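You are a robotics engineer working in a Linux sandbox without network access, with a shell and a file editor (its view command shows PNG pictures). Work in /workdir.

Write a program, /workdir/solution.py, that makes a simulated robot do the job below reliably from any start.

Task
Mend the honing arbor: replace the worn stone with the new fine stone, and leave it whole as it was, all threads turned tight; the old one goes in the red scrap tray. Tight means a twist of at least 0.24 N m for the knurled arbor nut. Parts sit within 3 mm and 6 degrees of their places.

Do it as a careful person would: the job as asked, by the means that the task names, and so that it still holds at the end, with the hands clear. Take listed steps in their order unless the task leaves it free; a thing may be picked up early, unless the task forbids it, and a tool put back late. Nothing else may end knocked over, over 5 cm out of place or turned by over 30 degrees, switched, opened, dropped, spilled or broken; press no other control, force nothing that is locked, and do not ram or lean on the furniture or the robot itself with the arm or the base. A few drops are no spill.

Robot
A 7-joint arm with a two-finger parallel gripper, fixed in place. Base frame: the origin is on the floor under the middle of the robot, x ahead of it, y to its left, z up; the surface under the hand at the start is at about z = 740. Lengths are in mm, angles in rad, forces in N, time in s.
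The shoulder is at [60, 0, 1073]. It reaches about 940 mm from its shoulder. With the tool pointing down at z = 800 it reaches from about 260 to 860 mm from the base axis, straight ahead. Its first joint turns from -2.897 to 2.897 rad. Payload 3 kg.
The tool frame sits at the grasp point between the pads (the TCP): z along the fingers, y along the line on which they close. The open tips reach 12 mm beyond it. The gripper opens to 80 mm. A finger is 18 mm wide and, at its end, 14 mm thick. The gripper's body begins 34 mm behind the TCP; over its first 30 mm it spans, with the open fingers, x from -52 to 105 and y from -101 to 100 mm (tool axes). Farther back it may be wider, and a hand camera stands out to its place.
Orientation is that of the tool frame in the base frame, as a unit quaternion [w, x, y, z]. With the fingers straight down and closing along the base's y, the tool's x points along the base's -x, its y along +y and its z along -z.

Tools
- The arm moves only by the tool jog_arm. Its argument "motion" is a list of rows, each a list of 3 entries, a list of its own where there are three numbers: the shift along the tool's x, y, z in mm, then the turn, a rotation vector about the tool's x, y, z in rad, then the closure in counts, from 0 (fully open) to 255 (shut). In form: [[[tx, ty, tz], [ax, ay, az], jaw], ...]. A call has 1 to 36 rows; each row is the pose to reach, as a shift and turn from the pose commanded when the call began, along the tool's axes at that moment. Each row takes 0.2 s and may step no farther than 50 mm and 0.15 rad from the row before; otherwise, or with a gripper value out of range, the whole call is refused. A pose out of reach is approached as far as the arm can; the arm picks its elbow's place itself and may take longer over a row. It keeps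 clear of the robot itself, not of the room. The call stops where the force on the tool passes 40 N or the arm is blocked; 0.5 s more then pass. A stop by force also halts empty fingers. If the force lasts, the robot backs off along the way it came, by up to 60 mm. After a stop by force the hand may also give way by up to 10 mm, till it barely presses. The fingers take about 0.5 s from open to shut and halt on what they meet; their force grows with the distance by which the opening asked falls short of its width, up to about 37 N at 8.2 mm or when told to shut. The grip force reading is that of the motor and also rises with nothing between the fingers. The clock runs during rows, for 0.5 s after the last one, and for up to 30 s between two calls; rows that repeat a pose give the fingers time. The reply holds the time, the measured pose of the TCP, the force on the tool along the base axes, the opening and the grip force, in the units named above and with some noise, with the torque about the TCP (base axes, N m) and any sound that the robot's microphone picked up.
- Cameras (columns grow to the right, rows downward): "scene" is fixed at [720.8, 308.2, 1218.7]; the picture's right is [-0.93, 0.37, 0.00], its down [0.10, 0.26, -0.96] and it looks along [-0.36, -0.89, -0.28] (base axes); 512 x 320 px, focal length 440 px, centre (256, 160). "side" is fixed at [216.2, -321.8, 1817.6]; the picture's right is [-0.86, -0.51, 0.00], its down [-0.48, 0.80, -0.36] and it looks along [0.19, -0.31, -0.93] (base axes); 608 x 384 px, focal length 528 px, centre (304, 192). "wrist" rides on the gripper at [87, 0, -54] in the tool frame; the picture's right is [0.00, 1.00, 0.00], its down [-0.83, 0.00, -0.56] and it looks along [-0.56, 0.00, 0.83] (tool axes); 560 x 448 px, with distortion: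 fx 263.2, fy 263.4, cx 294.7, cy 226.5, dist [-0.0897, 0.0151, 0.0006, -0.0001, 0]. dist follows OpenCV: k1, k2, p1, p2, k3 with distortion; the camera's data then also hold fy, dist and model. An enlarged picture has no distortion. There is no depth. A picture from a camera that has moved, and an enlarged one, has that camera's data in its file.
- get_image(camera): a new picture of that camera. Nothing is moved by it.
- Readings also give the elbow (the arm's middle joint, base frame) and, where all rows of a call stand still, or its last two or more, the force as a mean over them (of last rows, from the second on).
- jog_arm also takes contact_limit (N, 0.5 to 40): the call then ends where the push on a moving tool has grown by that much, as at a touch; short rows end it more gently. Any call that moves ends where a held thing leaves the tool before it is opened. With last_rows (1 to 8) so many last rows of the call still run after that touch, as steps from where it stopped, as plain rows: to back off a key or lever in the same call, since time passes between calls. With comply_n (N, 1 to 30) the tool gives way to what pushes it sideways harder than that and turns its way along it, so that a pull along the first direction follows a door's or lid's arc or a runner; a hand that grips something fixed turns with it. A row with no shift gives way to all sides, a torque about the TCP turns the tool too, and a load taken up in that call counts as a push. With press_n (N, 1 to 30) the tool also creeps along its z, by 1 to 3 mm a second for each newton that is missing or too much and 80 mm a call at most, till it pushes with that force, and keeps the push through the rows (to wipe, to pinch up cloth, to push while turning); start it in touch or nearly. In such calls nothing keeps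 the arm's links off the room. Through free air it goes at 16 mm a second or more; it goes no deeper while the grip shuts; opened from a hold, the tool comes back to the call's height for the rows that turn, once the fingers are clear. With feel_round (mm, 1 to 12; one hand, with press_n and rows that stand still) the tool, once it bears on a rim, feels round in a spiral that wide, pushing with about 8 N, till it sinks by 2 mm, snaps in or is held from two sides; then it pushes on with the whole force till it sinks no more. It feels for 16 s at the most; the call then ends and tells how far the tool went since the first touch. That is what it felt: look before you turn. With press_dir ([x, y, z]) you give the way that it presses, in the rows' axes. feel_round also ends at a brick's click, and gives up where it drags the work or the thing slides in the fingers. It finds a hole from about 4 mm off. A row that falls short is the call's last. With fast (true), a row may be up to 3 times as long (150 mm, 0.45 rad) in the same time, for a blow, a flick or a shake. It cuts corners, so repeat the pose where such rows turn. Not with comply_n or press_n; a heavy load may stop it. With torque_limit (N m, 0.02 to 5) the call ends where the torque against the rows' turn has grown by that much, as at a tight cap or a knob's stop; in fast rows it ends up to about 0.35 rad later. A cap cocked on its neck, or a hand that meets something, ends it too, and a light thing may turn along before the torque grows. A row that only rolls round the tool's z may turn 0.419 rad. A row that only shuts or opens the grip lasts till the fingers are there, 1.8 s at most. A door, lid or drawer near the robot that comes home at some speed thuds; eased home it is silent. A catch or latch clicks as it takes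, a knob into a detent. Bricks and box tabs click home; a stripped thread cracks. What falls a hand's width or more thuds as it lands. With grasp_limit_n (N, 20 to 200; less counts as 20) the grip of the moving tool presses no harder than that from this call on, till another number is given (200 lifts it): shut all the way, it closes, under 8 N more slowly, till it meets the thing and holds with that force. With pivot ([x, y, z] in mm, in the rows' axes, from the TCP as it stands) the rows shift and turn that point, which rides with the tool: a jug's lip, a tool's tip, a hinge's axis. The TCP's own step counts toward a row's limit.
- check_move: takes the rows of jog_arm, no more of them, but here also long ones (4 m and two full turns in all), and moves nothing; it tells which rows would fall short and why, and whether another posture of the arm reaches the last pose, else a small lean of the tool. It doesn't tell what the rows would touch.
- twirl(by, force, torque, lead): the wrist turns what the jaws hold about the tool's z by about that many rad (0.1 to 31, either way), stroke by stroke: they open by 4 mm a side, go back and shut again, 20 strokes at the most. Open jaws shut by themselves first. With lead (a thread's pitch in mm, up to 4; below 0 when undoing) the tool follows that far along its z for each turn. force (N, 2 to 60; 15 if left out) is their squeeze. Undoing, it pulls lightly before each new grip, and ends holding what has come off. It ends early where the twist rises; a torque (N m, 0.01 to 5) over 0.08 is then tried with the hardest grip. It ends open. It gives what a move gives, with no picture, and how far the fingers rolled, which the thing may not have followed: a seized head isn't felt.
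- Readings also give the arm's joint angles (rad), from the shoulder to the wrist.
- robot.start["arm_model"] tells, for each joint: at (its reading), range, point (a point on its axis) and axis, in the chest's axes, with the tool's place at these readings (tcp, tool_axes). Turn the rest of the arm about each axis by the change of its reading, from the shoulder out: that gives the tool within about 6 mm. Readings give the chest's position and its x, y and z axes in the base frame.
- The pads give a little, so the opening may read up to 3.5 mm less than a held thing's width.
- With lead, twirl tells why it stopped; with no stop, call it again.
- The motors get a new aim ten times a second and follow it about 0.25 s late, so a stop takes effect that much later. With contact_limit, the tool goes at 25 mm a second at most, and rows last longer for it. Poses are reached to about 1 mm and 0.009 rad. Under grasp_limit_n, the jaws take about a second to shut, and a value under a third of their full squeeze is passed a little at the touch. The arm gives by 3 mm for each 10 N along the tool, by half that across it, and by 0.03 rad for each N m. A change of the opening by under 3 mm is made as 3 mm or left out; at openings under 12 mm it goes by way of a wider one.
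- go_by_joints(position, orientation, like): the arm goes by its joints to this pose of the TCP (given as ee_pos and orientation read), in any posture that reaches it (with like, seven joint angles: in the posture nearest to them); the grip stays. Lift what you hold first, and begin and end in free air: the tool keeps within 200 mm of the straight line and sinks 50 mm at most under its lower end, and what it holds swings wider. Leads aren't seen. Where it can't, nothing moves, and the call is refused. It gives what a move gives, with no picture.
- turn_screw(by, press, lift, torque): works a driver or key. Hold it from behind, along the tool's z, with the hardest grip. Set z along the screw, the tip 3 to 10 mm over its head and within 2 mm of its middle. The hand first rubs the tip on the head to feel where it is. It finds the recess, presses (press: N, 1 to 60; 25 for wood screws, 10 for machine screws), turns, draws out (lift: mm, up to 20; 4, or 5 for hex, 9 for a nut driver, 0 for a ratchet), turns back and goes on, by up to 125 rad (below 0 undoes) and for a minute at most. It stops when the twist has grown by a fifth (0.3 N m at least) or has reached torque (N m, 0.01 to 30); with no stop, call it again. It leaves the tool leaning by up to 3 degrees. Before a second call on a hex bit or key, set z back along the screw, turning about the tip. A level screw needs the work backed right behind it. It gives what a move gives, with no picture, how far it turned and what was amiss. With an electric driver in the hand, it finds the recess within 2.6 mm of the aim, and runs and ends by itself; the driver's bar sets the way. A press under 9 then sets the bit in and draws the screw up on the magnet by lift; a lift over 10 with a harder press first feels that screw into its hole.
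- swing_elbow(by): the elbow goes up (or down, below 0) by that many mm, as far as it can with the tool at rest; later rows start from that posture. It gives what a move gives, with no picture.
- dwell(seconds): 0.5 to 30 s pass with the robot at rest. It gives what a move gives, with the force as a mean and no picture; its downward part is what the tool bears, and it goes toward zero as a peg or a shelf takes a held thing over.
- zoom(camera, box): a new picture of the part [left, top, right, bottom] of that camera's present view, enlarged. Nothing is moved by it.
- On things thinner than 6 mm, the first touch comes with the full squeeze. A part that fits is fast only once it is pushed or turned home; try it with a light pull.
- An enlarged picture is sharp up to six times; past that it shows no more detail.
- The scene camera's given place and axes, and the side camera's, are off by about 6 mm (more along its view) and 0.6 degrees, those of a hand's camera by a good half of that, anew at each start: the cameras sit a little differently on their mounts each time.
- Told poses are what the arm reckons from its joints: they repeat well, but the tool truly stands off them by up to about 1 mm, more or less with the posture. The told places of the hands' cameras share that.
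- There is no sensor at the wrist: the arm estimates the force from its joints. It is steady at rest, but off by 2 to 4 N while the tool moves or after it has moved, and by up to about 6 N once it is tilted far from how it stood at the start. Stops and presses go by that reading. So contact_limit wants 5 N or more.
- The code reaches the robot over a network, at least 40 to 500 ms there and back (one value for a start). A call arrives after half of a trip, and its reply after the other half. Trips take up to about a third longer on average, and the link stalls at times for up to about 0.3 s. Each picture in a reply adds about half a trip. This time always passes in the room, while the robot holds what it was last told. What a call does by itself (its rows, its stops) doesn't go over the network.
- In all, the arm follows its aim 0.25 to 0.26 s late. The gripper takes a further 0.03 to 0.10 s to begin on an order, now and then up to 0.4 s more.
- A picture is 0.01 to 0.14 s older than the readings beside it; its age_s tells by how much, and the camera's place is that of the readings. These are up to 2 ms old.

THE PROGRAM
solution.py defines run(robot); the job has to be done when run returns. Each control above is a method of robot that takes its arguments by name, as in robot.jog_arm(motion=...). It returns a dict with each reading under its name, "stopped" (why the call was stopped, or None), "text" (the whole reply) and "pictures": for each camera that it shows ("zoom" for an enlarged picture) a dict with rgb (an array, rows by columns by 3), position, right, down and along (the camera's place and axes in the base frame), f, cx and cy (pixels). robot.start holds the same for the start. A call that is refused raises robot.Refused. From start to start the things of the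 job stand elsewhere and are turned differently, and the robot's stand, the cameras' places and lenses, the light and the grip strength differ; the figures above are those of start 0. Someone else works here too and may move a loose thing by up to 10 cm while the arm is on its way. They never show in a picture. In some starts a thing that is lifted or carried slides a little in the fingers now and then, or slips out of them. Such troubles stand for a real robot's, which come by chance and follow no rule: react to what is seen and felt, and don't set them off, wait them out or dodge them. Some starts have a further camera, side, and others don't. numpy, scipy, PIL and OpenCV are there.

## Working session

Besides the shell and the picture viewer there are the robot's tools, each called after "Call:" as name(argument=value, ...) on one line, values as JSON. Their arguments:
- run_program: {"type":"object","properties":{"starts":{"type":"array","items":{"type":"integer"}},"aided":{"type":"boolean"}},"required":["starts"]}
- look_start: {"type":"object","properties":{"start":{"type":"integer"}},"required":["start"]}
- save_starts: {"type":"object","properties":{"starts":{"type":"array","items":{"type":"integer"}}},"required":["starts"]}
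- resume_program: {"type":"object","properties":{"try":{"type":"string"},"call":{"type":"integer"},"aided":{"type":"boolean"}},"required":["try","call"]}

Start 0 reads:
time: 0.0
ee_pos: [451.8, -107.9, 1189.4]
orientation: [0.0, 0.0, 1.0, 0.0]
contact_force: [0.0, 0.0, 0.0]
wrist_torque: [0.0, 0.0, 0.0]
grip_width: 80.1
grip_force: 0.0
joint angles: [-0.211, -0.487, -0.047, 2.255, -0.021, 1.372, -0.25]
elbow: [-13.9, 12.0, 1391.1]
chest position: [0.0, 0.1, 1073.1]
chest axes: [[1.0, -0.0002, 0.0], [0.0002, 1.0, 0.0], [0.0, 0.0, 1.0]]
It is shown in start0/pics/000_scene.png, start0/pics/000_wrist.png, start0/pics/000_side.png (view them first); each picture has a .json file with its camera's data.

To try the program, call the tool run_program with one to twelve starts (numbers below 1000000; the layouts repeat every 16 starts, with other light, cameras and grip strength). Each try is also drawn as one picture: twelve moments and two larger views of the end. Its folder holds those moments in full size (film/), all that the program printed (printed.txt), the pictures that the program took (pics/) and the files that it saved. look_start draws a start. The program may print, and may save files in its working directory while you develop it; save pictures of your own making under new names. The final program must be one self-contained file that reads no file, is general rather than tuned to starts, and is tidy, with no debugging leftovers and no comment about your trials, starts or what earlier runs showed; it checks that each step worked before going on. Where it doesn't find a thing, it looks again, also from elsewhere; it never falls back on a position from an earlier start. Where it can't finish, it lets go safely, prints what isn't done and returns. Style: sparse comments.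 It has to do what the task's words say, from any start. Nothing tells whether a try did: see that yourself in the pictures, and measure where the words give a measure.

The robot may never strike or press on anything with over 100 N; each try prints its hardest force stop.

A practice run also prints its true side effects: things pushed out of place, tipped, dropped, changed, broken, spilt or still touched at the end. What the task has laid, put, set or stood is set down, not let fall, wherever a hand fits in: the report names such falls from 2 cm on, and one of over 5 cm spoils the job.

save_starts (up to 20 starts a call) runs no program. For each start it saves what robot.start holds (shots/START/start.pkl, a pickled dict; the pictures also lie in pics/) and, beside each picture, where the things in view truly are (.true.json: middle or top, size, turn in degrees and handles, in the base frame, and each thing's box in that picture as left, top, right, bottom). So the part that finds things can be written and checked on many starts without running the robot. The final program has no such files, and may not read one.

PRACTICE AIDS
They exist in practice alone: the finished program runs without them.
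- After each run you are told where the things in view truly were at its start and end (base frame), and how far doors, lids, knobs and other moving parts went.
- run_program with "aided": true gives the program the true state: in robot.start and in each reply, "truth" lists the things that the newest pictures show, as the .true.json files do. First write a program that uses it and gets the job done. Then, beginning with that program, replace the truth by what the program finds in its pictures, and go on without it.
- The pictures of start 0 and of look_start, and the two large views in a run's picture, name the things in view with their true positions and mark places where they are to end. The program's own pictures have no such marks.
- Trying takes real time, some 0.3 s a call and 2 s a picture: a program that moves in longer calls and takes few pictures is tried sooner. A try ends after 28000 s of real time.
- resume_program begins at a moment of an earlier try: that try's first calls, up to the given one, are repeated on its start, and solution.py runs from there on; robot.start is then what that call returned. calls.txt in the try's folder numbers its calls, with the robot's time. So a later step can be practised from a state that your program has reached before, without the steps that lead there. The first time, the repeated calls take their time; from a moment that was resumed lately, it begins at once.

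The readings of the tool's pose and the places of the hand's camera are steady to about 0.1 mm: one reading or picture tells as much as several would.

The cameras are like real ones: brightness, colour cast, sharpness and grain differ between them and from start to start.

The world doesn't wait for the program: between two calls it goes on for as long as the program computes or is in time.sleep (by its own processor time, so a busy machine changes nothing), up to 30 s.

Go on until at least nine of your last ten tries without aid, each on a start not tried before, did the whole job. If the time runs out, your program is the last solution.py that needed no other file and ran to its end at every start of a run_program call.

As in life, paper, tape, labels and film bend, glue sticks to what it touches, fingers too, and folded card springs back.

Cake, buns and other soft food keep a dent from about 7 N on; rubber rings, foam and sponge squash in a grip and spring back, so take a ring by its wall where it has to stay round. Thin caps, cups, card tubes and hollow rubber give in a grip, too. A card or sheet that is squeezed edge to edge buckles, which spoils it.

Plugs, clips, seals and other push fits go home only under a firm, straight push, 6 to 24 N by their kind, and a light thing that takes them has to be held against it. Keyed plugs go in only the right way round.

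```bash
cd /workdir && ls -laR . | head -50 && cat start0/pics/*.json && nproc && free -g && python3 -c "import cv2, scipy, numpy; print(cv2.__version__, scipy.__version__, numpy.__version__)"
```

```text
.:
total 16
drwxr-xr-x  4 agent agent 4096 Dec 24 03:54 .
drwxr-xr-x 22 root  root  4096 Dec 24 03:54 ..
drwxr-xr-x  2 agent agent 4096 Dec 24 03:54 pics
drwxr-xr-x  3 agent agent 4096 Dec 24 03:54 start0

./pics:
total 8
drwxr-xr-x 2 agent agent 4096 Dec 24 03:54 .
drwxr-xr-x 4 agent agent 4096 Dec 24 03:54 ..

./start0:
total 12
drwxr-xr-x 3 agent agent 4096 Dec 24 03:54 .
drwxr-xr-x 4 agent agent 4096 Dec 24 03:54 ..
drwxr-xr-x 2 agent agent 4096 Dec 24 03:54 pics

./start0/pics:
total 912
drwxr-xr-x 2 agent agent   4096 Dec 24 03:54 .
drwxr-xr-x 3 agent agent   4096 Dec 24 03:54 ..
-rw-r--r-- 1 agent agent    194 Jan  1  1970 000_scene.json
-rw-r--r-- 1 agent agent 252457 Jan  1  1970 000_scene.png
-rw-r--r-- 1 agent agent    197 Jan  1  1970 000_side.json
-rw-r--r-- 1 agent agent 320885 Jan  1  1970 000_side.png
-rw-r--r-- 1 agent agent    274 Jan  1  1970 000_wrist.json
-rw-r--r-- 1 agent agent 334969 Jan  1  1970 000_wrist.png
{"position": [720.8, 308.2, 1218.7], "right": [-0.929, 0.3701, 0.0], "down": [0.1028, 0.258, -0.9607], "along": [-0.3556, -0.8924, -0.2777], "f": 439.6, "cx": 256.0, "cy": 160.0, "age_s": 0.083}{"position": [216.2, -321.8, 1817.6], "right": [-0.8601, -0.5101, 0.0], "down": [-0.4751, 0.8012, -0.3639], "along": [0.1856, -0.313, -0.9314], "f": 527.5, "cx": 304.0, "cy": 192.0, "age_s": 0.085}{"position": [366.1, -108.1, 1242.8], "right": [-0.0003, 1.0, 0.0016], "down": [0.8268, -0.0007, 0.5624], "along": [0.5624, 0.0014, -0.8268], "f": 263.2, "cx": 294.7, "cy": 226.5, "fy": 263.4, "dist": [-0.0897, 0.0151, 0.0006, -0.0001, 0], "model": "radial",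 "age_s": 0.021}2
               total        used        free      shared  buff/cache   available
Mem:               3           0           3           0           0           3
Swap:              0           0           0
4.12.0 1.16.1 2.3.5
```

View /workdir/start0/pics/000_scene.png

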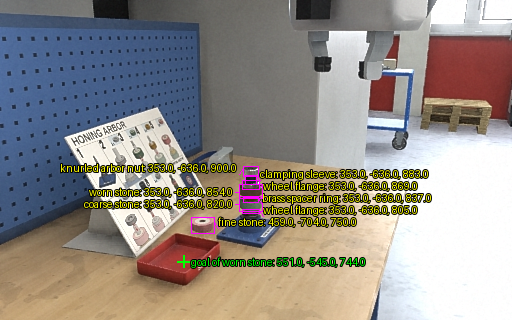

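View /workdir/start0/pics/000_wrist.png

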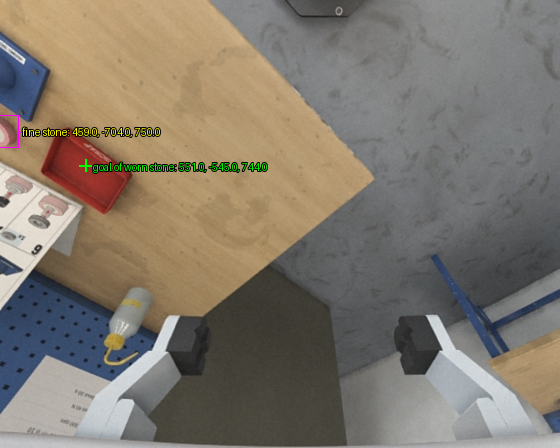

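View /workdir/start0/pics/000_side.png

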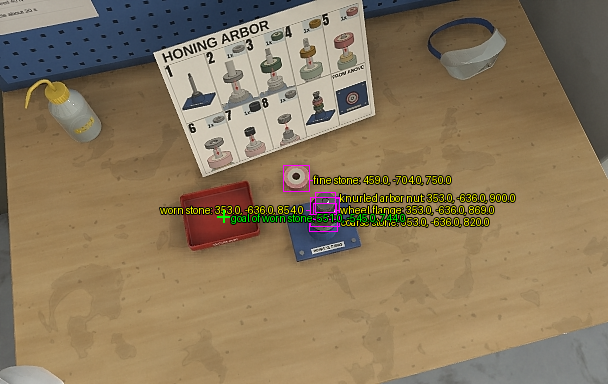

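Call:
save_starts(starts=[0,1,2,3,4,5,6,7,8,9,10,11,12,13,14,15,16,17,18,19])

```text
shots/0: start.pkl, pics/000_scene.true.json, pics/000_wrist.true.json, pics/000_side.true.json
shots/1: start.pkl, pics/000_scene.true.json, pics/000_wrist.true.json, pics/000_side.true.json
shots/2: start.pkl, pics/000_scene.true.json, pics/000_wrist.true.json, pics/000_side.true.json
shots/3: start.pkl, pics/000_scene.true.json, pics/000_wrist.true.json, pics/000_side.true.json
shots/4: start.pkl, pics/000_scene.true.json, pics/000_wrist.true.json, pics/000_side.true.json
shots/5: start.pkl, pics/000_scene.true.json, pics/000_wrist.true.json, pics/000_side.true.json
shots/6: start.pkl, pics/000_scene.true.json, pics/000_wrist.true.json, pics/000_side.true.json
shots/7: start.pkl, pics/000_scene.true.json, pics/000_wrist.true.json, pics/000_side.true.json
shots/8: start.pkl, pics/000_scene.true.json, pics/000_wrist.true.json, pics/000_side.true.json
shots/9: start.pkl, pics/000_scene.true.json, pics/000_wrist.true.json, pics/000_side.true.json
shots/10: start.pkl, pics/000_scene.true.json, pics/000_wrist.true.json, pics/000_side.true.json
shots/11: start.pkl, pics/000_scene.true.json, pics/000_wrist.true.json, pics/000_side.true.json
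shots/12: start.pkl, pics/000_scene.true.json, pics/000_wrist.true.json, pics/000_side.true.json
shots/13: start.pkl, pics/000_scene.true.json, pics/000_wrist.true.json, pics/000_side.true.json
shots/14: start.pkl, pics/000_scene.true.json, pics/000_wrist.true.json, pics/000_side.true.json
shots/15: start.pkl, pics/000_scene.true.json, pics/000_wrist.true.json, pics/000_side.true.json
shots/16: start.pkl, pics/000_scene.true.json, pics/000_wrist.true.json, pics/000_side.true.json
shots/17: start.pkl, pics/000_scene.true.json, pics/000_wrist.true.json, pics/000_side.true.json
shots/18: start.pkl, pics/000_scene.true.json, pics/000_wrist.true.json, pics/000_side.true.json
shots/19: start.pkl, pics/000_scene.true.json, pics/000_wrist.true.json, pics/000_side.true.json
```

```bash
cd /workdir && ls shots/0 shots/0/pics shots/1/pics && cat shots/0/pics/000_scene.true.json && echo && cat shots/0/pics/000_side.true.json && python3 -c "
import pickle
d=pickle.load(open('shots/0/start.pkl','rb'))
for k,v in d.items():
    if k=='pictures':
        for c,p in v.items():
            print(c,{a:(b if a!='rgb' else b.shape) for a,b in p.items()})
    else: print(k,v)
"
```

```text
shots/0:
pics
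start.pkl

shots/0/pics:
000_scene.json
000_scene.png
000_scene.true.json
000_side.json
000_side.png
000_side.true.json
000_wrist.json
000_wrist.png
000_wrist.true.json

shots/1/pics:
000_scene.json
000_scene.png
000_scene.true.json
000_side.json
000_side.png
000_side.true.json
000_wrist.json
000_wrist.png
000_wrist.true.json
{"time_s": 0.0, "things": [{"name": "wheel flange", "centre": [353.0, -636.0, 805.0], "size": [42.0, 42.0, 10.0], "yaw": -135.0, "tilt": 0, "foot_top_z": [800.0, 810.0], "box": [242, 209, 259, 213]}, {"name": "coarse stone", "centre": [353.0, -636.0, 820.0], "size": [56.0, 56.0, 20.0], "yaw": -135.0, "tilt": 0, "foot_top_z": [810.0, 830.0], "box": [239, 196, 262, 211]}, {"name": "brass spacer ring", "centre": [353.0, -636.0, 837.0], "size": [38.0, 38.0, 14.0], "yaw": -135.0, "tilt": 0, "foot_top_z": [830.0, 844.0], "box": [243, 197, 258, 202]}, {"name": "fine stone", "centre": [459.0, -704.0, 750.0], "size": [56.0, 56.0, 20.0], "yaw": 122.0, "tilt": 0, "foot_top_z": [740.0, 760.0], "box": [191, 217, 214, 233]}, {"name": "wheel flange", "centre": [353.0, -636.0, 869.0], "size": [42.0, 42.0, 10.0], "yaw": -135.0, "tilt": 0, "foot_top_z": [864.0, 874.0], "box": [242, 180, 259, 189]}, {"name": "clamping sleeve", "centre": [353.0, -636.0, 883.0], "size": [28.0, 28.0, 18.0], "yaw": -135.0, "tilt": 0, "foot_top_z": [874.0, 892.0], "box": [245, 175, 256, 184]}, {"name": "knurled arbor nut", "centre": [353.0, -636.0, 900.0], "size": [36.0, 36.0, 17.0], "yaw": -135.0, "tilt": 0, "foot_top_z": [892.0, 909.0], "box": [243, 166, 258, 176]}, {"name": "worn stone", "centre": [353.0, -636.0, 854.0], "size": [56.0, 56.0, 20.0], "yaw": -135.0, "tilt": 0, "foot_top_z": [844.0, 864.0], "box": [239, 184, 262, 198]}, {"name": "red scrap tray inside", "top": [551.0, -545.0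, 744.0], "size": [136.0, 106.0], "yaw": -135.0}]}
{"time_s": 0.0, "things": [{"name": "wheel flange", "centre": [353.0, -636.0, 805.0], "size": [42.0, 42.0, 10.0], "yaw": -135.0, "tilt": 0, "foot_top_z": [800.0, 810.0]}, {"name": "coarse stone", "centre": [353.0, -636.0, 820.0], "size": [56.0, 56.0, 20.0], "yaw": -135.0, "tilt": 0, "foot_top_z": [810.0, 830.0], "box": [309, 214, 337, 231]}, {"name": "brass spacer ring", "centre": [353.0, -636.0, 837.0], "size": [38.0, 38.0, 14.0], "yaw": -135.0, "tilt": 0, "foot_top_z": [830.0, 844.0]}, {"name": "fine stone", "centre": [459.0, -704.0, 750.0], "size": [56.0, 56.0, 20.0], "yaw": 122.0, "tilt": 0, "foot_top_z": [740.0, 760.0], "box": [283, 165, 309, 191]}, {"name": "wheel flange", "centre": [353.0, -636.0, 869.0], "size": [42.0, 42.0, 10.0], "yaw": -135.0, "tilt": 0, "foot_top_z": [864.0, 874.0], "box": [313, 203, 336, 219]}, {"name": "clamping sleeve", "centre": [353.0, -636.0, 883.0], "size": [28.0, 28.0, 18.0], "yaw": -135.0, "tilt": 0, "foot_top_z": [874.0, 892.0]}, {"name": "knurled arbor nut", "centre": [353.0, -636.0, 900.0], "size": [36.0, 36.0, 17.0], "yaw": -135.0, "tilt": 0, "foot_top_z": [892.0, 909.0], "box": [315, 192, 335, 212]}, {"name": "worn stone", "centre": [353.0, -636.0, 854.0], "size": [56.0, 56.0, 20.0], "yaw": -135.0, "tilt": 0, "foot_top_z": [844.0, 864.0], "box": [310, 197, 339, 226]}, {"name": "red scrap tray inside", "top": [551.0, -545.0, 744.0], "size": [136.0, 106.0], "yaw": -135.0}]}stopped None
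text time: 0.0
ee_pos: [451.8, -107.9, 1189.4]
orientation: [0.0, 0.0, 1.0, 0.0]
contact_force: [0.0, 0.0, 0.0]
wrist_torque: [0.0, 0.0, 0.0]
grip_width: 80.1
grip_force: 0.0
joint angles: [-0.211, -0.487, -0.047, 2.255, -0.021, 1.372, -0.25]
elbow: [-13.9, 12.0, 1391.1]
chest position: [0.0, 0.1, 1073.1]
chest axes: [[1.0, -0.0002, 0.0], [0.0002, 1.0, 0.0], [0.0, 0.0, 1.0]]
time 0.0
ee_pos [451.8, -107.9, 1189.4]
orientation [0.0, 0.0, 1.0, 0.0]
contact_force [0.0, 0.0, 0.0]
wrist_torque [0.0, 0.0, 0.0]
grip_width 80.1
grip_force 0.0
joint angles [-0.211, -0.487, -0.047, 2.255, -0.021, 1.372, -0.25]
elbow [-13.9, 12.0, 1391.1]
chest position [0.0, 0.1, 1073.1]
chest axes [[1.0, -0.0002, 0.0], [0.0002, 1.0, 0.0], [0.0, 0.0, 1.0]]
scene {'position': array([ 720.8,  308.2, 1218.7]), 'right': array([-0.929 ,  0.3701,  0.    ]), 'down': array([ 0.1028,  0.258 , -0.9607]), 'along': array([-0.3556, -0.8924, -0.2777]), 'f': 439.6, 'cx': 256.0, 'cy': 160.0, 'age_s': 0.083, 'rgb': (320, 512, 3)}
wrist {'position': array([ 366.1, -108.1, 1242.8]), 'right': array([-3.0e-04,  1.0e+00,  1.6e-03]), 'down': array([ 8.268e-01, -7.000e-04,  5.624e-01]), 'along': array([ 0.5624,  0.0014, -0.8268]), 'f': 263.2, 'cx': 294.7, 'cy': 226.5, 'fy': 263.4, 'dist': array([-0.0897,  0.0151,  0.0006, -0.0001,  0.    ]), 'model': 'radial', 'age_s': 0.021, 'rgb': (448, 560, 3)}
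side {'position': array([ 216.2, -321.8, 1817.6]), 'right': array([-0.8601, -0.5101,  0.    ]), 'down': array([-0.4751,  0.8012, -0.3639]), 'along': array([ 0.1856, -0.313 , -0.9314]), 'f': 527.5, 'cx': 304.0, 'cy': 192.0, 'age_s': 0.085, 'rgb': (384, 608, 3)}
arm_model {'at': [-0.21084, -0.48625, -0.04695, 2.25462, -0.02182, 1.37235, -0.24871], 'range': [[-2.86234, 2.86234], [-1.72788, 1.72788], [-2.86234, 2.86234], [0.10472, 3.03687], [-2.86234, 2.86234], [-0.57596, 3.12414], [-3.64774, 2.07694]], 'point': [[60.0, 0.0, 0.0], [60.0, 0.0, 0.0], [-84.4, 30.9, 279.4], [-14.0, 11.9, 317.9], [366.3, -86.3, 323.3], [366.3, -86.3, 323.3], [451.7, -107.9, 216.3]], 'axis': [[0.0, 0.0, 1.0], [0.2093, 0.9779, 0.0], [-0.457, 0.0978, 0.8841], [0.2496, 0.9681, 0.0219], [0.9505, -0.2406, -0.1966], [0.2455, 0.9694, 0.0005], [0.0007, 0.0004, -1.0]], 'slides': [False, False, False, False, False, False, False], 'tcp': [451.7, -107.8, 116.3], 'tool_axes': [[-1.0, -0.0007, -0.0007], [-0.0007, 1.0, 0.0004], [0.0007, 0.0004, -1.0]]}
```

```bash
cd /workdir && cat > summ.py <<'E'
import pickle,json,glob,sys,numpy as np
for s in map(int,sys.argv[1:]):
    d=pickle.load(open(f'shots/{s}/start.pkl','rb'))
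    th={}
    for f in glob.glob(f'shots/{s}/pics/*.true.json'):
        for t in json.load(open(f))['things']:
            c=t.get('centre',t.get('top'))
            th[(t['name'],c[2])]=t
    print('==',s,d['ee_pos'],d['orientation'],d['chest position'],list(d['pictures']),d['joint angles'])
    for c,p in d['pictures'].items(): print('     ',c,p['position'],p['along'],p['f'],p['rgb'].shape,p.get('dist'))
    for k,t in sorted(th.items(),key=lambda x:x[0][1]):
        print('   ',t['name'],t.get('centre',t.get('top')),t['size'],t['yaw'],t.get('foot_top_z'))
E
python3 summ.py $(seq 0 19)
```

```text
== 0 [451.8, -107.9, 1189.4] [0.0, 0.0, 1.0, 0.0] [0.0, 0.1, 1073.1] ['scene', 'wrist', 'side'] [-0.211, -0.487, -0.047, 2.255, -0.021, 1.372, -0.25]
      scene [ 720.8  308.2 1218.7] [-0.3556 -0.8924 -0.2777] 439.6 (320, 512, 3) None
      wrist [ 366.1 -108.1 1242.8] [ 0.5624  0.0014 -0.8268] 263.2 (448, 560, 3) [-0.0897  0.0151  0.0006 -0.0001  0.    ]
      side [ 216.2 -321.8 1817.6] [ 0.1856 -0.313  -0.9314] 527.5 (384, 608, 3) None
    red scrap tray inside [551.0, -545.0, 744.0] [136.0, 106.0] -135.0 None
    fine stone [459.0, -704.0, 750.0] [56.0, 56.0, 20.0] 122.0 [740.0, 760.0]
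    wheel flange [353.0, -636.0, 805.0] [42.0, 42.0, 10.0] -135.0 [800.0, 810.0]
    coarse stone [353.0, -636.0, 820.0] [56.0, 56.0, 20.0] -135.0 [810.0, 830.0]
    brass spacer ring [353.0, -636.0, 837.0] [38.0, 38.0, 14.0] -135.0 [830.0, 844.0]
    worn stone [353.0, -636.0, 854.0] [56.0, 56.0, 20.0] -135.0 [844.0, 864.0]
    wheel flange [353.0, -636.0, 869.0] [42.0, 42.0, 10.0] -135.0 [864.0, 874.0]
    clamping sleeve [353.0, -636.0, 883.0] [28.0, 28.0, 18.0] -135.0 [874.0, 892.0]
    knurled arbor nut [353.0, -636.0, 900.0] [36.0, 36.0, 17.0] -135.0 [892.0, 909.0]
== 1 [305.6, 398.3, 1100.3] [0.0, 0.001, 1.0, 0.0] [-0.0, 0.0, 1073.1] ['scene', 'wrist', 'side'] [1.114, -0.262, -0.087, 2.281, -0.024, 1.122, 1.04]
      scene [ 697.5 -263.8 1269.7] [-0.1563  0.9041 -0.3977] 391.3 (320, 512, 3) None
      wrist [ 217.9  398.1 1154. ] [ 5.622e-01 -1.000e-04 -8.271e-01] 263.2 (448, 560, 3) [-0.0897  0.0151  0.0006 -0.0001  0.    ]
      side [ 574.3  576.4 1758.4] [ 0.077  -0.14   -0.9871] 495.5 (384, 608, 3) None
    red scrap tray inside [544.0, 622.0, 744.0] [136.0, 106.0] -45.0 None
    fine stone [781.0, 376.0, 750.0] [56.0, 56.0, 20.0] -109.0 [740.0, 760.0]
    wheel flange [636.0, 424.0, 805.0] [42.0, 42.0, 10.0] -45.0 [800.0, 810.0]
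    coarse stone [636.0, 424.0, 820.0] [56.0, 56.0, 20.0] -45.0 [810.0, 830.0]
    brass spacer ring [636.0, 424.0, 837.0] [38.0, 38.0, 14.0] -45.0 [830.0, 844.0]
    worn stone [636.0, 424.0, 854.0] [56.0, 56.0, 20.0] -45.0 [844.0, 864.0]
    wheel flange [636.0, 424.0, 869.0] [42.0, 42.0, 10.0] -45.0 [864.0, 874.0]
    clamping sleeve [636.0, 424.0, 883.0] [28.0, 28.0, 18.0] -45.0 [874.0, 892.0]
    knurled arbor nut [636.0, 424.0, 900.0] [36.0, 36.0, 17.0] -45.0 [892.0, 909.0]
== 2 [281.8, 395.0, 1121.5] [0.0, 0.0, 1.0, 0.0] [-0.0, 0.2, 1073.0] ['scene', 'wrist', 'side'] [1.342, -0.332, -0.255, 2.283, -0.089, 1.182, 1.134]
      scene [ 738.7 -180.2 1294.4] [-0.2548  0.897  -0.3611] 439.6 (320, 512, 3) None
      wrist [ 195.9  395.3 1174.9] [ 0.5627  0.001  -0.8267] 263.2 (448, 560, 3) [-0.0897  0.0151  0.0006 -0.0001  0.    ]
      side [ 291.3  284.9 1764.5] [ 0.2334  0.2907 -0.9279] 527.5 (384, 608, 3) None
    red scrap tray inside [403.0, 764.0, 744.0] [136.0, 106.0] -45.0 None
    fine stone [594.0, 648.0, 750.0] [56.0, 56.0, 20.0] 111.0 [740.0, 760.0]
    wheel flange [495.0, 566.0, 805.0] [42.0, 42.0, 10.0] -45.0 [800.0, 810.0]
    coarse stone [495.0, 566.0, 820.0] [56.0, 56.0, 20.0] -45.0 [810.0, 830.0]
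    brass spacer ring [495.0, 566.0, 837.0] [38.0, 38.0, 14.0] -45.0 [830.0, 844.0]
    worn stone [495.0, 566.0, 854.0] [56.0, 56.0, 20.0] -45.0 [844.0, 864.0]
    wheel flange [495.0, 566.0, 869.0] [42.0, 42.0, 10.0] -45.0 [864.0, 874.0]
    clamping sleeve [495.0, 566.0, 883.0] [28.0, 28.0, 18.0] -45.0 [874.0, 892.0]
    knurled arbor nut [495.0, 566.0, 900.0] [36.0, 36.0, 17.0] -45.0 [892.0, 909.0]
== 3 [300.7, 455.8, 1176.9] [0.0, 0.0, 1.0, 0.0] [-0.1, -0.0, 1073.1] ['scene', 'wrist', 'side'] [1.075, -0.148, 0.009, 1.965, 0.002, 1.325, 1.084]
      scene [-420.  1104.6 1174.6] [ 0.8539 -0.4846 -0.1897] 439.6 (320, 512, 3) None
      wrist [ 214.4  456.6 1230.5] [ 5.636e-01  5.000e-04 -8.261e-01] 263.2 (448, 560, 3) [-0.0897  0.0151  0.0006 -0.0001  0.    ]
      side [ 374.   382.3 1758.7] [ 0.1916  0.1663 -0.9673] 515.7 (384, 608, 3) None
    red scrap tray inside [544.0, 622.0, 744.0] [136.0, 106.0] -45.0 None
    fine stone [504.0, 436.0, 750.0] [56.0, 56.0, 20.0] -127.0 [740.0, 760.0]
    wheel flange [636.0, 424.0, 805.0] [42.0, 42.0, 10.0] -45.0 [800.0, 810.0]
    coarse stone [636.0, 424.0, 820.0] [56.0, 56.0, 20.0] -45.0 [810.0, 830.0]
    brass spacer ring [636.0, 424.0, 837.0] [38.0, 38.0, 14.0] -45.0 [830.0, 844.0]
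    worn stone [636.0, 424.0, 854.0] [56.0, 56.0, 20.0] -45.0 [844.0, 864.0]
    wheel flange [636.0, 424.0, 869.0] [42.0, 42.0, 10.0] -45.0 [864.0, 874.0]
    clamping sleeve [636.0, 424.0, 883.0] [28.0, 28.0, 18.0] -45.0 [874.0, 892.0]
    knurled arbor nut [636.0, 424.0, 900.0] [36.0, 36.0, 17.0] -45.0 [892.0, 909.0]
== 4 [233.9, 508.5, 1182.9] [0.0, 0.0, 1.0, -0.001] [0.1, 0.2, 1073.0] ['scene', 'wrist', 'side'] [1.23, -0.08, 0.01, 1.874, 0.0, 1.349, 1.241]
      scene [1212.  -422.3 1383.1] [-0.5047  0.7804 -0.369 ] 439.6 (320, 512, 3) None
      wrist [ 147.4  507.7 1236.3] [ 0.5623 -0.0016 -0.8269] 263.2 (448, 560, 3) [-0.0897  0.0151  0.0006 -0.0001  0.    ]
      side [ 599.8  679.1 1818.8] [ 0.0499 -0.1861 -0.9813] 495.1 (384, 608, 3) None
    red scrap tray inside [544.0, 693.0, 744.0] [136.0, 106.0] -45.0 None
    fine stone [716.0, 373.0, 750.0] [56.0, 56.0, 20.0] 100.0 [740.0, 760.0]
    coarse stone [636.0, 495.0, 820.0] [56.0, 56.0, 20.0] -45.0 [810.0, 830.0]
    brass spacer ring [636.0, 495.0, 837.0] [38.0, 38.0, 14.0] -45.0 [830.0, 844.0]
    worn stone [636.0, 495.0, 854.0] [56.0, 56.0, 20.0] -45.0 [844.0, 864.0]
    wheel flange [636.0, 495.0, 869.0] [42.0, 42.0, 10.0] -45.0 [864.0, 874.0]
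    clamping sleeve [636.0, 495.0, 883.0] [28.0, 28.0, 18.0] -45.0 [874.0, 892.0]
    knurled arbor nut [636.0, 495.0, 900.0] [36.0, 36.0, 17.0] -45.0 [892.0, 909.0]
== 5 [66.3, 527.6, 1116.2] [0.0, 0.0, 1.0, 0.0] [-0.1, -0.1, 1072.9] ['scene', 'wrist', 'side'] [1.239, -0.096, 0.311, 2.058, 0.031, 1.175, 1.534]
      scene [ 978.5 -148.7 1212.9] [-0.6506  0.7268 -0.2202] 439.6 (320, 512, 3) None
      wrist [ -20.8  527.1 1169.6] [ 5.622e-01 -3.000e-04 -8.270e-01] 263.2 (448, 560, 3) [-0.0897  0.0151  0.0006 -0.0001  0.    ]
      side [ 414.9  495.9 1750.6] [-0.2405  0.2742 -0.9311] 527.5 (384, 608, 3) None
    red scrap tray inside [-5.0, 775.0, 744.0] [136.0, 106.0] 0.0 None
    fine stone [336.0, 643.0, 750.0] [56.0, 56.0, 20.0] -33.0 [740.0, 760.0]
    scrap tray [-5.0, 775.0, 755.0] [150.0, 120.0, 30.0] 0.0 [740.0, 770.0]
    wheel flange [200.0, 700.0, 805.0] [42.0, 42.0, 10.0] 0.0 [800.0, 810.0]
    coarse stone [200.0, 700.0, 820.0] [56.0, 56.0, 20.0] 0.0 [810.0, 830.0]
    brass spacer ring [200.0, 700.0, 837.0] [38.0, 38.0, 14.0] 0.0 [830.0, 844.0]
    worn stone [200.0, 700.0, 854.0] [56.0, 56.0, 20.0] 0.0 [844.0, 864.0]
    wheel flange [200.0, 700.0, 869.0] [42.0, 42.0, 10.0] 0.0 [864.0, 874.0]
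    clamping sleeve [200.0, 700.0, 883.0] [28.0, 28.0, 18.0] 0.0 [874.0, 892.0]
    knurled arbor nut [200.0, 700.0, 900.0] [36.0, 36.0, 17.0] 0.0 [892.0, 909.0]
== 6 [481.7, 196.8, 1121.0] [0.0, 0.0, 1.0, 0.0] [-0.1, 0.2, 1073.0] ['scene', 'wrist', 'side'] [0.415, -0.283, 0.019, 2.248, 0.005, 1.176, 0.431]
      scene [-556.1 1057.9 1292.8] [ 0.8607 -0.409  -0.3032] 439.6 (320, 512, 3) None
      wrist [ 395.8  196.8 1174.6] [ 5.634e-01  2.000e-04 -8.262e-01] 263.2 (448, 560, 3) [-0.0897  0.0151  0.0006 -0.0001  0.    ]
      side [ 220.5  454.5 1766.7] [ 0.2465  0.1734 -0.9535] 527.5 (384, 608, 3) None
    red scrap tray inside [403.0, 764.0, 744.0] [136.0, 106.0] -45.0 None
    fine stone [495.0, 420.0, 750.0] [56.0, 56.0, 20.0] 148.0 [740.0, 760.0]
    wheel flange [495.0, 566.0, 805.0] [42.0, 42.0, 10.0] -45.0 [800.0, 810.0]
    coarse stone [495.0, 566.0, 820.0] [56.0, 56.0, 20.0] -45.0 [810.0, 830.0]
    brass spacer ring [495.0, 566.0, 837.0] [38.0, 38.0, 14.0] -45.0 [830.0, 844.0]
    worn stone [495.0, 566.0, 854.0] [56.0, 56.0, 20.0] -45.0 [844.0, 864.0]
    wheel flange [495.0, 566.0, 869.0] [42.0, 42.0, 10.0] -45.0 [864.0, 874.0]
    clamping sleeve [495.0, 566.0, 883.0] [28.0, 28.0, 18.0] -45.0 [874.0, 892.0]
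    knurled arbor nut [495.0, 566.0, 900.0] [36.0, 36.0, 17.0] -45.0 [892.0, 909.0]
== 7 [510.2, 133.5, 1151.5] [0.001, 0.0, 1.0, 0.0] [0.1, 0.0, 1073.0] ['scene', 'wrist', 'side'] [0.271, -0.284, 0.016, 2.171, 0.005, 1.253, 0.284]
      scene [ 681.4  698.  1289. ] [ 0.0721 -0.8974 -0.4352] 355.1 (320, 512, 3) None
      wrist [ 424.4  133.7 1205.1] [ 5.649e-01 -3.000e-04 -8.251e-01] 263.2 (448, 560, 3) [-0.0897  0.0151  0.0006 -0.0001  0.    ]
      side [ 548.4  192.8 1723.9] [ 0.2338 -0.3056 -0.923 ] 478.4 (384, 608, 3) None
    red scrap tray inside [825.0, 105.0, 744.0] [136.0, 106.0] -90.0 None
    fine stone [652.0, -98.0, 750.0] [56.0, 56.0, 20.0] -88.0 [740.0, 760.0]
    coarse stone [750.0, -100.0, 820.0] [56.0, 56.0, 20.0] -90.0 [810.0, 830.0]
    brass spacer ring [750.0, -100.0, 837.0] [38.0, 38.0, 14.0] -90.0 [830.0, 844.0]
    worn stone [750.0, -100.0, 854.0] [56.0, 56.0, 20.0] -90.0 [844.0, 864.0]
    wheel flange [750.0, -100.0, 869.0] [42.0, 42.0, 10.0] -90.0 [864.0, 874.0]
    clamping sleeve [750.0, -100.0, 883.0] [28.0, 28.0, 18.0] -90.0 [874.0, 892.0]
    knurled arbor nut [750.0, -100.0, 900.0] [36.0, 36.0, 17.0] -90.0 [892.0, 909.0]
== 8 [339.2, 349.7, 1100.5] [0.0, 0.0, 1.0, 0.0] [-0.1, 0.0, 1073.0] ['scene', 'wrist', 'side'] [0.888, -0.325, 0.009, 2.34, 0.003, 1.126, 0.895]
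      scene [1038.1 -631.1 1288.6] [-0.5356  0.8176 -0.2114] 439.6 (320, 512, 3) None
      wrist [ 252.6  348.9 1154.2] [ 5.623e-01 -4.000e-04 -8.269e-01] 263.2 (448, 560, 3) [-0.0897  0.0151  0.0006 -0.0001  0.    ]
      side [ 197.4  488.3 1790.4] [-0.0469  0.2274 -0.9727] 527.5 (384, 608, 3) None
    red scrap tray inside [-5.0, 775.0, 744.0] [136.0, 106.0] 0.0 None
    fine stone [264.0, 544.0, 750.0] [56.0, 56.0, 20.0] -118.0 [740.0, 760.0]
    wheel flange [200.0, 700.0, 805.0] [42.0, 42.0, 10.0] 0.0 [800.0, 810.0]
    coarse stone [200.0, 700.0, 820.0] [56.0, 56.0, 20.0] 0.0 [810.0, 830.0]
    worn stone [200.0, 700.0, 854.0] [56.0, 56.0, 20.0] 0.0 [844.0, 864.0]
    wheel flange [200.0, 700.0, 869.0] [42.0, 42.0, 10.0] 0.0 [864.0, 874.0]
    clamping sleeve [200.0, 700.0, 883.0] [28.0, 28.0, 18.0] 0.0 [874.0, 892.0]
    knurled arbor nut [200.0, 700.0, 900.0] [36.0, 36.0, 17.0] 0.0 [892.0, 909.0]
== 9 [397.5, 99.9, 1124.8] [-0.002, 0.002, 1.0, 0.0] [0.0, 0.1, 1072.9] ['scene', 'wrist', 'side'] [0.253, -0.651, 0.03, 2.541, 0.019, 1.253, 0.272]
      scene [ -96.7 1062.1 1105.2] [ 0.7481 -0.6375 -0.1844] 431.8 (320, 512, 3) None
      wrist [ 310.4  100.5 1178.4] [ 0.5607 -0.001  -0.828 ] 263.2 (448, 560, 3) [-0.0897  0.0151  0.0006 -0.0001  0.    ]
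      side [ 394.5  121.8 2147.4] [ 0.1423  0.3152 -0.9383] 527.5 (384, 608, 3) None
    red scrap tray inside [544.0, 622.0, 744.0] [136.0, 106.0] -45.0 None
    fine stone [726.0, 475.0, 750.0] [56.0, 56.0, 20.0] 40.0 [740.0, 760.0]
    wheel flange [636.0, 424.0, 805.0] [42.0, 42.0, 10.0] -45.0 [800.0, 810.0]
    coarse stone [636.0, 424.0, 820.0] [56.0, 56.0, 20.0] -45.0 [810.0, 830.0]
    brass spacer ring [636.0, 424.0, 837.0] [38.0, 38.0, 14.0] -45.0 [830.0, 844.0]
    worn stone [636.0, 424.0, 854.0] [56.0, 56.0, 20.0] -45.0 [844.0, 864.0]
    wheel flange [636.0, 424.0, 869.0] [42.0, 42.0, 10.0] -45.0 [864.0, 874.0]
    clamping sleeve [636.0, 424.0, 883.0] [28.0, 28.0, 18.0] -45.0 [874.0, 892.0]
    knurled arbor nut [636.0, 424.0, 900.0] [36.0, 36.0, 17.0] -45.0 [892.0, 909.0]
== 10 [258.9, -318.9, 1175.4] [0.0, 0.0, 1.0, -0.001] [0.1, 0.2, 1073.1] ['scene', 'wrist', 'side'] [-0.421, -0.663, -0.456, 2.356, -0.279, 1.403, -0.744]
      scene [-423.3 -822.5 1249.1] [ 0.8871  0.2788 -0.3678] 384.4 (320, 512, 3) None
      wrist [ 172.8 -317.9 1228.8] [ 0.5621 -0.0019 -0.8271] 263.2 (448, 560, 3) [-0.0897  0.0151  0.0006 -0.0001  0.    ]
      side [  39.4 -567.  1745.9] [ 0.3982 -0.0435 -0.9163] 527.5 (384, 608, 3) None
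    red scrap tray inside [551.0, -545.0, 744.0] [136.0, 106.0] -135.0 None
    fine stone [222.0, -853.0, 750.0] [56.0, 56.0, 20.0] -137.0 [740.0, 760.0]
    wheel flange [353.0, -636.0, 805.0] [42.0, 42.0, 10.0] -135.0 [800.0, 810.0]
    coarse stone [353.0, -636.0, 820.0] [56.0, 56.0, 20.0] -135.0 [810.0, 830.0]
    brass spacer ring [353.0, -636.0, 837.0] [38.0, 38.0, 14.0] -135.0 [830.0, 844.0]
    worn stone [353.0, -636.0, 854.0] [56.0, 56.0, 20.0] -135.0 [844.0, 864.0]
    wheel flange [353.0, -636.0, 869.0] [42.0, 42.0, 10.0] -135.0 [864.0, 874.0]
    clamping sleeve [353.0, -636.0, 883.0] [28.0, 28.0, 18.0] -135.0 [874.0, 892.0]
    knurled arbor nut [353.0, -636.0, 900.0] [36.0, 36.0, 17.0] -135.0 [892.0, 909.0]
== 11 [305.2, -280.8, 1115.2] [0.0, 0.0, 1.0, 0.0] [0.1, 0.1, 1072.7] ['scene', 'wrist', 'side'] [-0.524, -0.602, -0.284, 2.512, -0.169, 1.218, -0.702]
      scene [ 514.9  529.  1350.1] [-0.1468 -0.9312 -0.3335] 439.6 (320, 512, 3) None
      wrist [ 217.5 -281.7 1168.5] [ 5.635e-01  5.000e-04 -8.261e-01] 263.2 (448, 560, 3) [-0.0897  0.0151  0.0006 -0.0001  0.    ]
      side [  83.8 -407.3 1784.4] [ 0.277  -0.2635 -0.924 ] 527.5 (384, 608, 3) None
    red scrap tray inside [552.0, -544.0, 744.0] [136.0, 106.0] -135.0 None
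    fine stone [238.0, -680.0, 750.0] [56.0, 56.0, 20.0] -82.0 [740.0, 760.0]
    wheel flange [354.0, -636.0, 805.0] [42.0, 42.0, 10.0] -135.0 [800.0, 810.0]
    coarse stone [354.0, -636.0, 820.0] [56.0, 56.0, 20.0] -135.0 [810.0, 830.0]
    brass spacer ring [354.0, -636.0, 837.0] [38.0, 38.0, 14.0] -135.0 [830.0, 844.0]
    worn stone [354.0, -636.0, 854.0] [56.0, 56.0, 20.0] -135.0 [844.0, 864.0]
    wheel flange [354.0, -636.0, 869.0] [42.0, 42.0, 10.0] -135.0 [864.0, 874.0]
    clamping sleeve [354.0, -636.0, 883.0] [28.0, 28.0, 18.0] -135.0 [874.0, 892.0]
    knurled arbor nut [354.0, -636.0, 900.0] [36.0, 36.0, 17.0] -135.0 [892.0, 909.0]
== 12 [418.9, -178.8, 1087.9] [-0.001, -0.002, 1.0, 0.0] [-0.1, 0.0, 1073.1] ['scene', 'wrist', 'side'] [-0.365, -0.464, -0.089, 2.496, -0.045, 1.11, -0.428]
      scene [ -17.  -940.9 1162.5] [ 0.6341  0.755  -0.167 ] 439.6 (320, 512, 3) None
      wrist [ 332.5 -178.2 1141.4] [ 0.5613  0.0019 -0.8276] 263.2 (448, 560, 3) [-0.0897  0.0151  0.0006 -0.0001  0.    ]
      side [ 502.8 -184.2 1744.4] [ 0.2552  0.1744 -0.951 ] 527.5 (384, 608, 3) None
    red scrap tray inside [775.0, 105.0, 744.0] [136.0, 106.0] -90.0 None
    fine stone [805.0, -236.0, 750.0] [56.0, 56.0, 20.0] 126.0 [740.0, 760.0]
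    wheel flange [700.0, -100.0, 805.0] [42.0, 42.0, 10.0] -90.0 [800.0, 810.0]
    coarse stone [700.0, -100.0, 820.0] [56.0, 56.0, 20.0] -90.0 [810.0, 830.0]
    brass spacer ring [700.0, -100.0, 837.0] [38.0, 38.0, 14.0] -90.0 [830.0, 844.0]
    worn stone [700.0, -100.0, 854.0] [56.0, 56.0, 20.0] -90.0 [844.0, 864.0]
    wheel flange [700.0, -100.0, 869.0] [42.0, 42.0, 10.0] -90.0 [864.0, 874.0]
    clamping sleeve [700.0, -100.0, 883.0] [28.0, 28.0, 18.0] -90.0 [874.0, 892.0]
    knurled arbor nut [700.0, -100.0, 900.0] [36.0, 36.0, 17.0] -90.0 [892.0, 909.0]
== 13 [406.8, 30.4, 1170.1] [0.0, 0.0, 1.0, 0.0] [-0.1, -0.1, 1073.0] ['scene', 'wrist', 'side'] [0.014, -0.674, 0.056, 2.442, 0.035, 1.374, 0.051]
      scene [ 181.4  981.9 1284.7] [ 0.3924 -0.8745 -0.2849] 439.6 (320, 512, 3) None
      wrist [ 320.    29.1 1223.7] [ 5.631e-01  5.000e-04 -8.265e-01] 263.2 (448, 560, 3) [-0.0897  0.0151  0.0006 -0.0001  0.    ]
      side [ 342.  -177.4 1739.7] [ 0.3795  0.1047 -0.9193] 527.5 (384, 608, 3) None
    red scrap tray inside [775.0, 105.0, 744.0] [136.0, 106.0] -90.0 None
    fine stone [799.0, -142.0, 750.0] [56.0, 56.0, 20.0] -116.0 [740.0, 760.0]
    coarse stone [700.0, -100.0, 820.0] [56.0, 56.0, 20.0] -90.0 [810.0, 830.0]
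    brass spacer ring [700.0, -100.0, 837.0] [38.0, 38.0, 14.0] -90.0 [830.0, 844.0]
    worn stone [700.0, -100.0, 854.0] [56.0, 56.0, 20.0] -90.0 [844.0, 864.0]
    wheel flange [700.0, -100.0, 869.0] [42.0, 42.0, 10.0] -90.0 [864.0, 874.0]
    clamping sleeve [700.0, -100.0, 883.0] [28.0, 28.0, 18.0] -90.0 [874.0, 892.0]
    knurled arbor nut [700.0, -100.0, 900.0] [36.0, 36.0, 17.0] -90.0 [892.0, 909.0]
== 14 [433.1, 132.6, 1089.1] [0.001, 0.0, 1.0, 0.0] [-0.0, 0.1, 1073.0] ['scene', 'wrist', 'side'] [0.302, -0.482, 0.037, 2.51, 0.017, 1.114, 0.326]
      scene [ 999.7 -677.4 1252.5] [-0.3122  0.9213 -0.2317] 439.6 (320, 512, 3) None
      wrist [ 345.2  132.8 1142.5] [ 0.5628 -0.0011 -0.8267] 263.2 (448, 560, 3) [-0.0897  0.0151  0.0006 -0.0001  0.    ]
      side [ 606.3  148.9 1801.7] [ 0.0527  0.3185 -0.9465] 527.5 (384, 608, 3) None
    red scrap tray inside [544.0, 622.0, 744.0] [136.0, 106.0] -45.0 None
    fine stone [823.0, 451.0, 750.0] [56.0, 56.0, 20.0] 117.0 [740.0, 760.0]
    wheel flange [636.0, 424.0, 805.0] [42.0, 42.0, 10.0] -45.0 [800.0, 810.0]
    coarse stone [636.0, 424.0, 820.0] [56.0, 56.0, 20.0] -45.0 [810.0, 830.0]
    brass spacer ring [636.0, 424.0, 837.0] [38.0, 38.0, 14.0] -45.0 [830.0, 844.0]
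    worn stone [636.0, 424.0, 854.0] [56.0, 56.0, 20.0] -45.0 [844.0, 864.0]
    wheel flange [636.0, 424.0, 869.0] [42.0, 42.0, 10.0] -45.0 [864.0, 874.0]
    clamping sleeve [636.0, 424.0, 883.0] [28.0, 28.0, 18.0] -45.0 [874.0, 892.0]
    knurled arbor nut [636.0, 424.0, 900.0] [36.0, 36.0, 17.0] -45.0 [892.0, 909.0]
== 15 [490.5, -144.2, 1131.8] [0.0, 0.0, 1.0, 0.0] [-0.1, -0.1, 1073.0] ['scene', 'wrist', 'side'] [-0.264, -0.323, -0.054, 2.258, -0.017, 1.206, -0.309]
      scene [ 317.9 -688.3 1100.1] [ 0.5681  0.8086 -0.1528] 420.0 (320, 512, 3) None
      wrist [ 404.4 -143.2 1185.1] [ 5.620e-01  3.000e-04 -8.271e-01] 263.2 (448, 560, 3) [-0.0897  0.0151  0.0006 -0.0001  0.    ]
      side [ 593.1  237.  1705. ] [ 0.1601 -0.3408 -0.9264] 527.5 (384, 608, 3) None
    red scrap tray inside [825.0, 105.0, 744.0] [136.0, 106.0] -90.0 None
    fine stone [846.0, -152.0, 750.0] [56.0, 56.0, 20.0] -60.0 [740.0, 760.0]
    wheel flange [750.0, -100.0, 805.0] [42.0, 42.0, 10.0] -90.0 [800.0, 810.0]
    coarse stone [750.0, -100.0, 820.0] [56.0, 56.0, 20.0] -90.0 [810.0, 830.0]
    brass spacer ring [750.0, -100.0, 837.0] [38.0, 38.0, 14.0] -90.0 [830.0, 844.0]
    worn stone [750.0, -100.0, 854.0] [56.0, 56.0, 20.0] -90.0 [844.0, 864.0]
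    wheel flange [750.0, -100.0, 869.0] [42.0, 42.0, 10.0] -90.0 [864.0, 874.0]
    clamping sleeve [750.0, -100.0, 883.0] [28.0, 28.0, 18.0] -90.0 [874.0, 892.0]
    knurled arbor nut [750.0, -100.0, 900.0] [36.0, 36.0, 17.0] -90.0 [892.0, 909.0]
== 16 [99.7, -444.4, 1124.9] [0.0, 0.001, 1.0, 0.0] [0.0, 0.0, 1073.0] ['scene', 'wrist', 'side'] [-1.45, -0.344, -0.028, 2.297, -0.01, 1.189, -1.471]
      scene [ 213.   594.  1217.4] [ 0.1226 -0.9705 -0.2078] 439.6 (320, 512, 3) None
      wrist [  13.5 -445.2 1178.5] [ 0.5628 -0.0012 -0.8266] 263.2 (448, 560, 3) [-0.0897  0.0151  0.0006 -0.0001  0.    ]
      side [ 220.2 -517.1 1793.1] [ 0.1346 -0.0999 -0.9858] 527.5 (384, 608, 3) None
    red scrap tray inside [551.0, -545.0, 744.0] [136.0, 106.0] -135.0 None
    fine stone [459.0, -704.0, 750.0] [56.0, 56.0, 20.0] 122.0 [740.0, 760.0]
    wheel flange [353.0, -636.0, 805.0] [42.0, 42.0, 10.0] -135.0 [800.0, 810.0]
    coarse stone [353.0, -636.0, 820.0] [56.0, 56.0, 20.0] -135.0 [810.0, 830.0]
    brass spacer ring [353.0, -636.0, 837.0] [38.0, 38.0, 14.0] -135.0 [830.0, 844.0]
    worn stone [353.0, -636.0, 854.0] [56.0, 56.0, 20.0] -135.0 [844.0, 864.0]
    wheel flange [353.0, -636.0, 869.0] [42.0, 42.0, 10.0] -135.0 [864.0, 874.0]
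    clamping sleeve [353.0, -636.0, 883.0] [28.0, 28.0, 18.0] -135.0 [874.0, 892.0]
    knurled arbor nut [353.0, -636.0, 900.0] [36.0, 36.0, 17.0] -135.0 [892.0, 909.0]
== 17 [384.2, 71.6, 1109.3] [-0.003, 0.001, 1.0, 0.0] [0.2, -0.2, 1073.0] ['scene', 'wrist', 'side'] [0.26, -0.714, -0.037, 2.621, -0.024, 1.239, 0.241]
      scene [ 769.1 -768.7 1184.4] [-0.1726  0.9686 -0.1789] 439.6 (320, 512, 3) None
      wrist [ 298.3   72.3 1163.1] [ 5.575e-01 -3.000e-04 -8.301e-01] 263.2 (448, 560, 3) [-0.0897  0.0151  0.0006 -0.0001  0.    ]
      side [ 402.2  183.3 1795.8] [ 0.2172  0.2843 -0.9338] 527.5 (384, 608, 3) None
    red scrap tray inside [544.0, 622.0, 744.0] [136.0, 106.0] -45.0 None
    fine stone [781.0, 376.0, 750.0] [56.0, 56.0, 20.0] -109.0 [740.0, 760.0]
    wheel flange [636.0, 424.0, 805.0] [42.0, 42.0, 10.0] -45.0 [800.0, 810.0]
    coarse stone [636.0, 424.0, 820.0] [56.0, 56.0, 20.0] -45.0 [810.0, 830.0]
    brass spacer ring [636.0, 424.0, 837.0] [38.0, 38.0, 14.0] -45.0 [830.0, 844.0]
    worn stone [636.0, 424.0, 854.0] [56.0, 56.0, 20.0] -45.0 [844.0, 864.0]
    wheel flange [636.0, 424.0, 869.0] [42.0, 42.0, 10.0] -45.0 [864.0, 874.0]
    clamping sleeve [636.0, 424.0, 883.0] [28.0, 28.0, 18.0] -45.0 [874.0, 892.0]
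    knurled arbor nut [636.0, 424.0, 900.0] [36.0, 36.0, 17.0] -45.0 [892.0, 909.0]
== 18 [239.1, 427.8, 1177.8] [0.0, 0.0, 1.0, 0.0] [-0.1, 0.0, 1073.1] ['scene', 'wrist', 'side'] [1.244, -0.307, -0.063, 2.126, -0.019, 1.323, 1.19]
      scene [1004.5  -19.4 1315.2] [-0.5654  0.7028 -0.4317] 405.9 (320, 512, 3) None
      wrist [ 151.9  426.9 1231.3] [ 5.622e-01 -7.000e-04 -8.270e-01] 263.2 (448, 560, 3) [-0.0897  0.0151  0.0006 -0.0001  0.    ]
      side [ 385.4  335.4 1801. ] [ 0.1391  0.2154 -0.9666] 527.5 (384, 608, 3) None
    red scrap tray inside [403.0, 764.0, 744.0] [136.0, 106.0] -45.0 None
    fine stone [594.0, 648.0, 750.0] [56.0, 56.0, 20.0] 111.0 [740.0, 760.0]
    wheel flange [495.0, 566.0, 805.0] [42.0, 42.0, 10.0] -45.0 [800.0, 810.0]
    coarse stone [495.0, 566.0, 820.0] [56.0, 56.0, 20.0] -45.0 [810.0, 830.0]
    brass spacer ring [495.0, 566.0, 837.0] [38.0, 38.0, 14.0] -45.0 [830.0, 844.0]
    worn stone [495.0, 566.0, 854.0] [56.0, 56.0, 20.0] -45.0 [844.0, 864.0]
    wheel flange [495.0, 566.0, 869.0] [42.0, 42.0, 10.0] -45.0 [864.0, 874.0]
    clamping sleeve [495.0, 566.0, 883.0] [28.0, 28.0, 18.0] -45.0 [874.0, 892.0]
    knurled arbor nut [495.0, 566.0, 900.0] [36.0, 36.0, 17.0] -45.0 [892.0, 909.0]
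== 19 [132.9, 489.1, 1160.7] [0.0, 0.0, 1.0, 0.0] [0.2, -0.0, 1072.9] ['scene', 'wrist', 'side'] [1.311, -0.211, 0.103, 2.072, 0.023, 1.279, 1.405]
      scene [-119.4 1106.4 1125.6] [ 0.6976 -0.6893 -0.1955] 439.6 (320, 512, 3) None
      wrist [  47.1  488.7 1214.4] [ 0.5622  0.0013 -0.827 ] 263.2 (448, 560, 3) [-0.0897  0.0151  0.0006 -0.0001  0.    ]
      side [ 285.5  507.5 1810.7] [ 0.2922  0.0134 -0.9563] 527.5 (384, 608, 3) None
    red scrap tray inside [544.0, 622.0, 744.0] [136.0, 106.0] -45.0 None
    fine stone [504.0, 436.0, 750.0] [56.0, 56.0, 20.0] -127.0 [740.0, 760.0]
    wheel flange [636.0, 424.0, 805.0] [42.0, 42.0, 10.0] -45.0 [800.0, 810.0]
    coarse stone [636.0, 424.0, 820.0] [56.0, 56.0, 20.0] -45.0 [810.0, 830.0]
    brass spacer ring [636.0, 424.0, 837.0] [38.0, 38.0, 14.0] -45.0 [830.0, 844.0]
    worn stone [636.0, 424.0, 854.0] [56.0, 56.0, 20.0] -45.0 [844.0, 864.0]
    wheel flange [636.0, 424.0, 869.0] [42.0, 42.0, 10.0] -45.0 [864.0, 874.0]
    clamping sleeve [636.0, 424.0, 883.0] [28.0, 28.0, 18.0] -45.0 [874.0, 892.0]
    knurled arbor nut [636.0, 424.0, 900.0] [36.0, 36.0, 17.0] -45.0 [892.0, 909.0]
```

```bash
cd /workdir && cat > mont.py <<'E'
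import pickle,sys,numpy as np,cv2
cam=sys.argv[1]; out=sys.argv[2]
ims=[]
for s in map(int,sys.argv[3:]):
    d=pickle.load(open(f'shots/{s}/start.pkl','rb'))
    if cam not in d['pictures']: continue
    im=d['pictures'][cam]['rgb'][:,:,::-1].copy()
    cv2.putText(im,str(s),(5,20),0,0.7,(0,255,255),2)
    ims.append(im)
H=max(i.shape[0] for i in ims);W=max(i.shape[1] for i in ims)
n=3
R=(len(ims)+n-1)//n
M=np.zeros((R*H,n*W,3),np.uint8)
for k,i in enumerate(ims):
    M[k//n*H:k//n*H+i.shape[0],k%n*W:k%n*W+i.shape[1]]=i
cv2.imwrite(out,M)
E
mkdir -p v; python3 mont.py scene v/a.png 0 1 2 3 4 5 6 7 8; python3 mont.py scene v/b.png 9 10 11 12 13 14 15 16 17; python3 mont.py wrist v/c.png 0 1 2 3 4 5 6 7 8; python3 mont.py wrist v/d.png 9 10 11 12 13 14 15 16 17;python3 mont.py side v/e.png $(seq 0 15)
```

```text
(no output)
```

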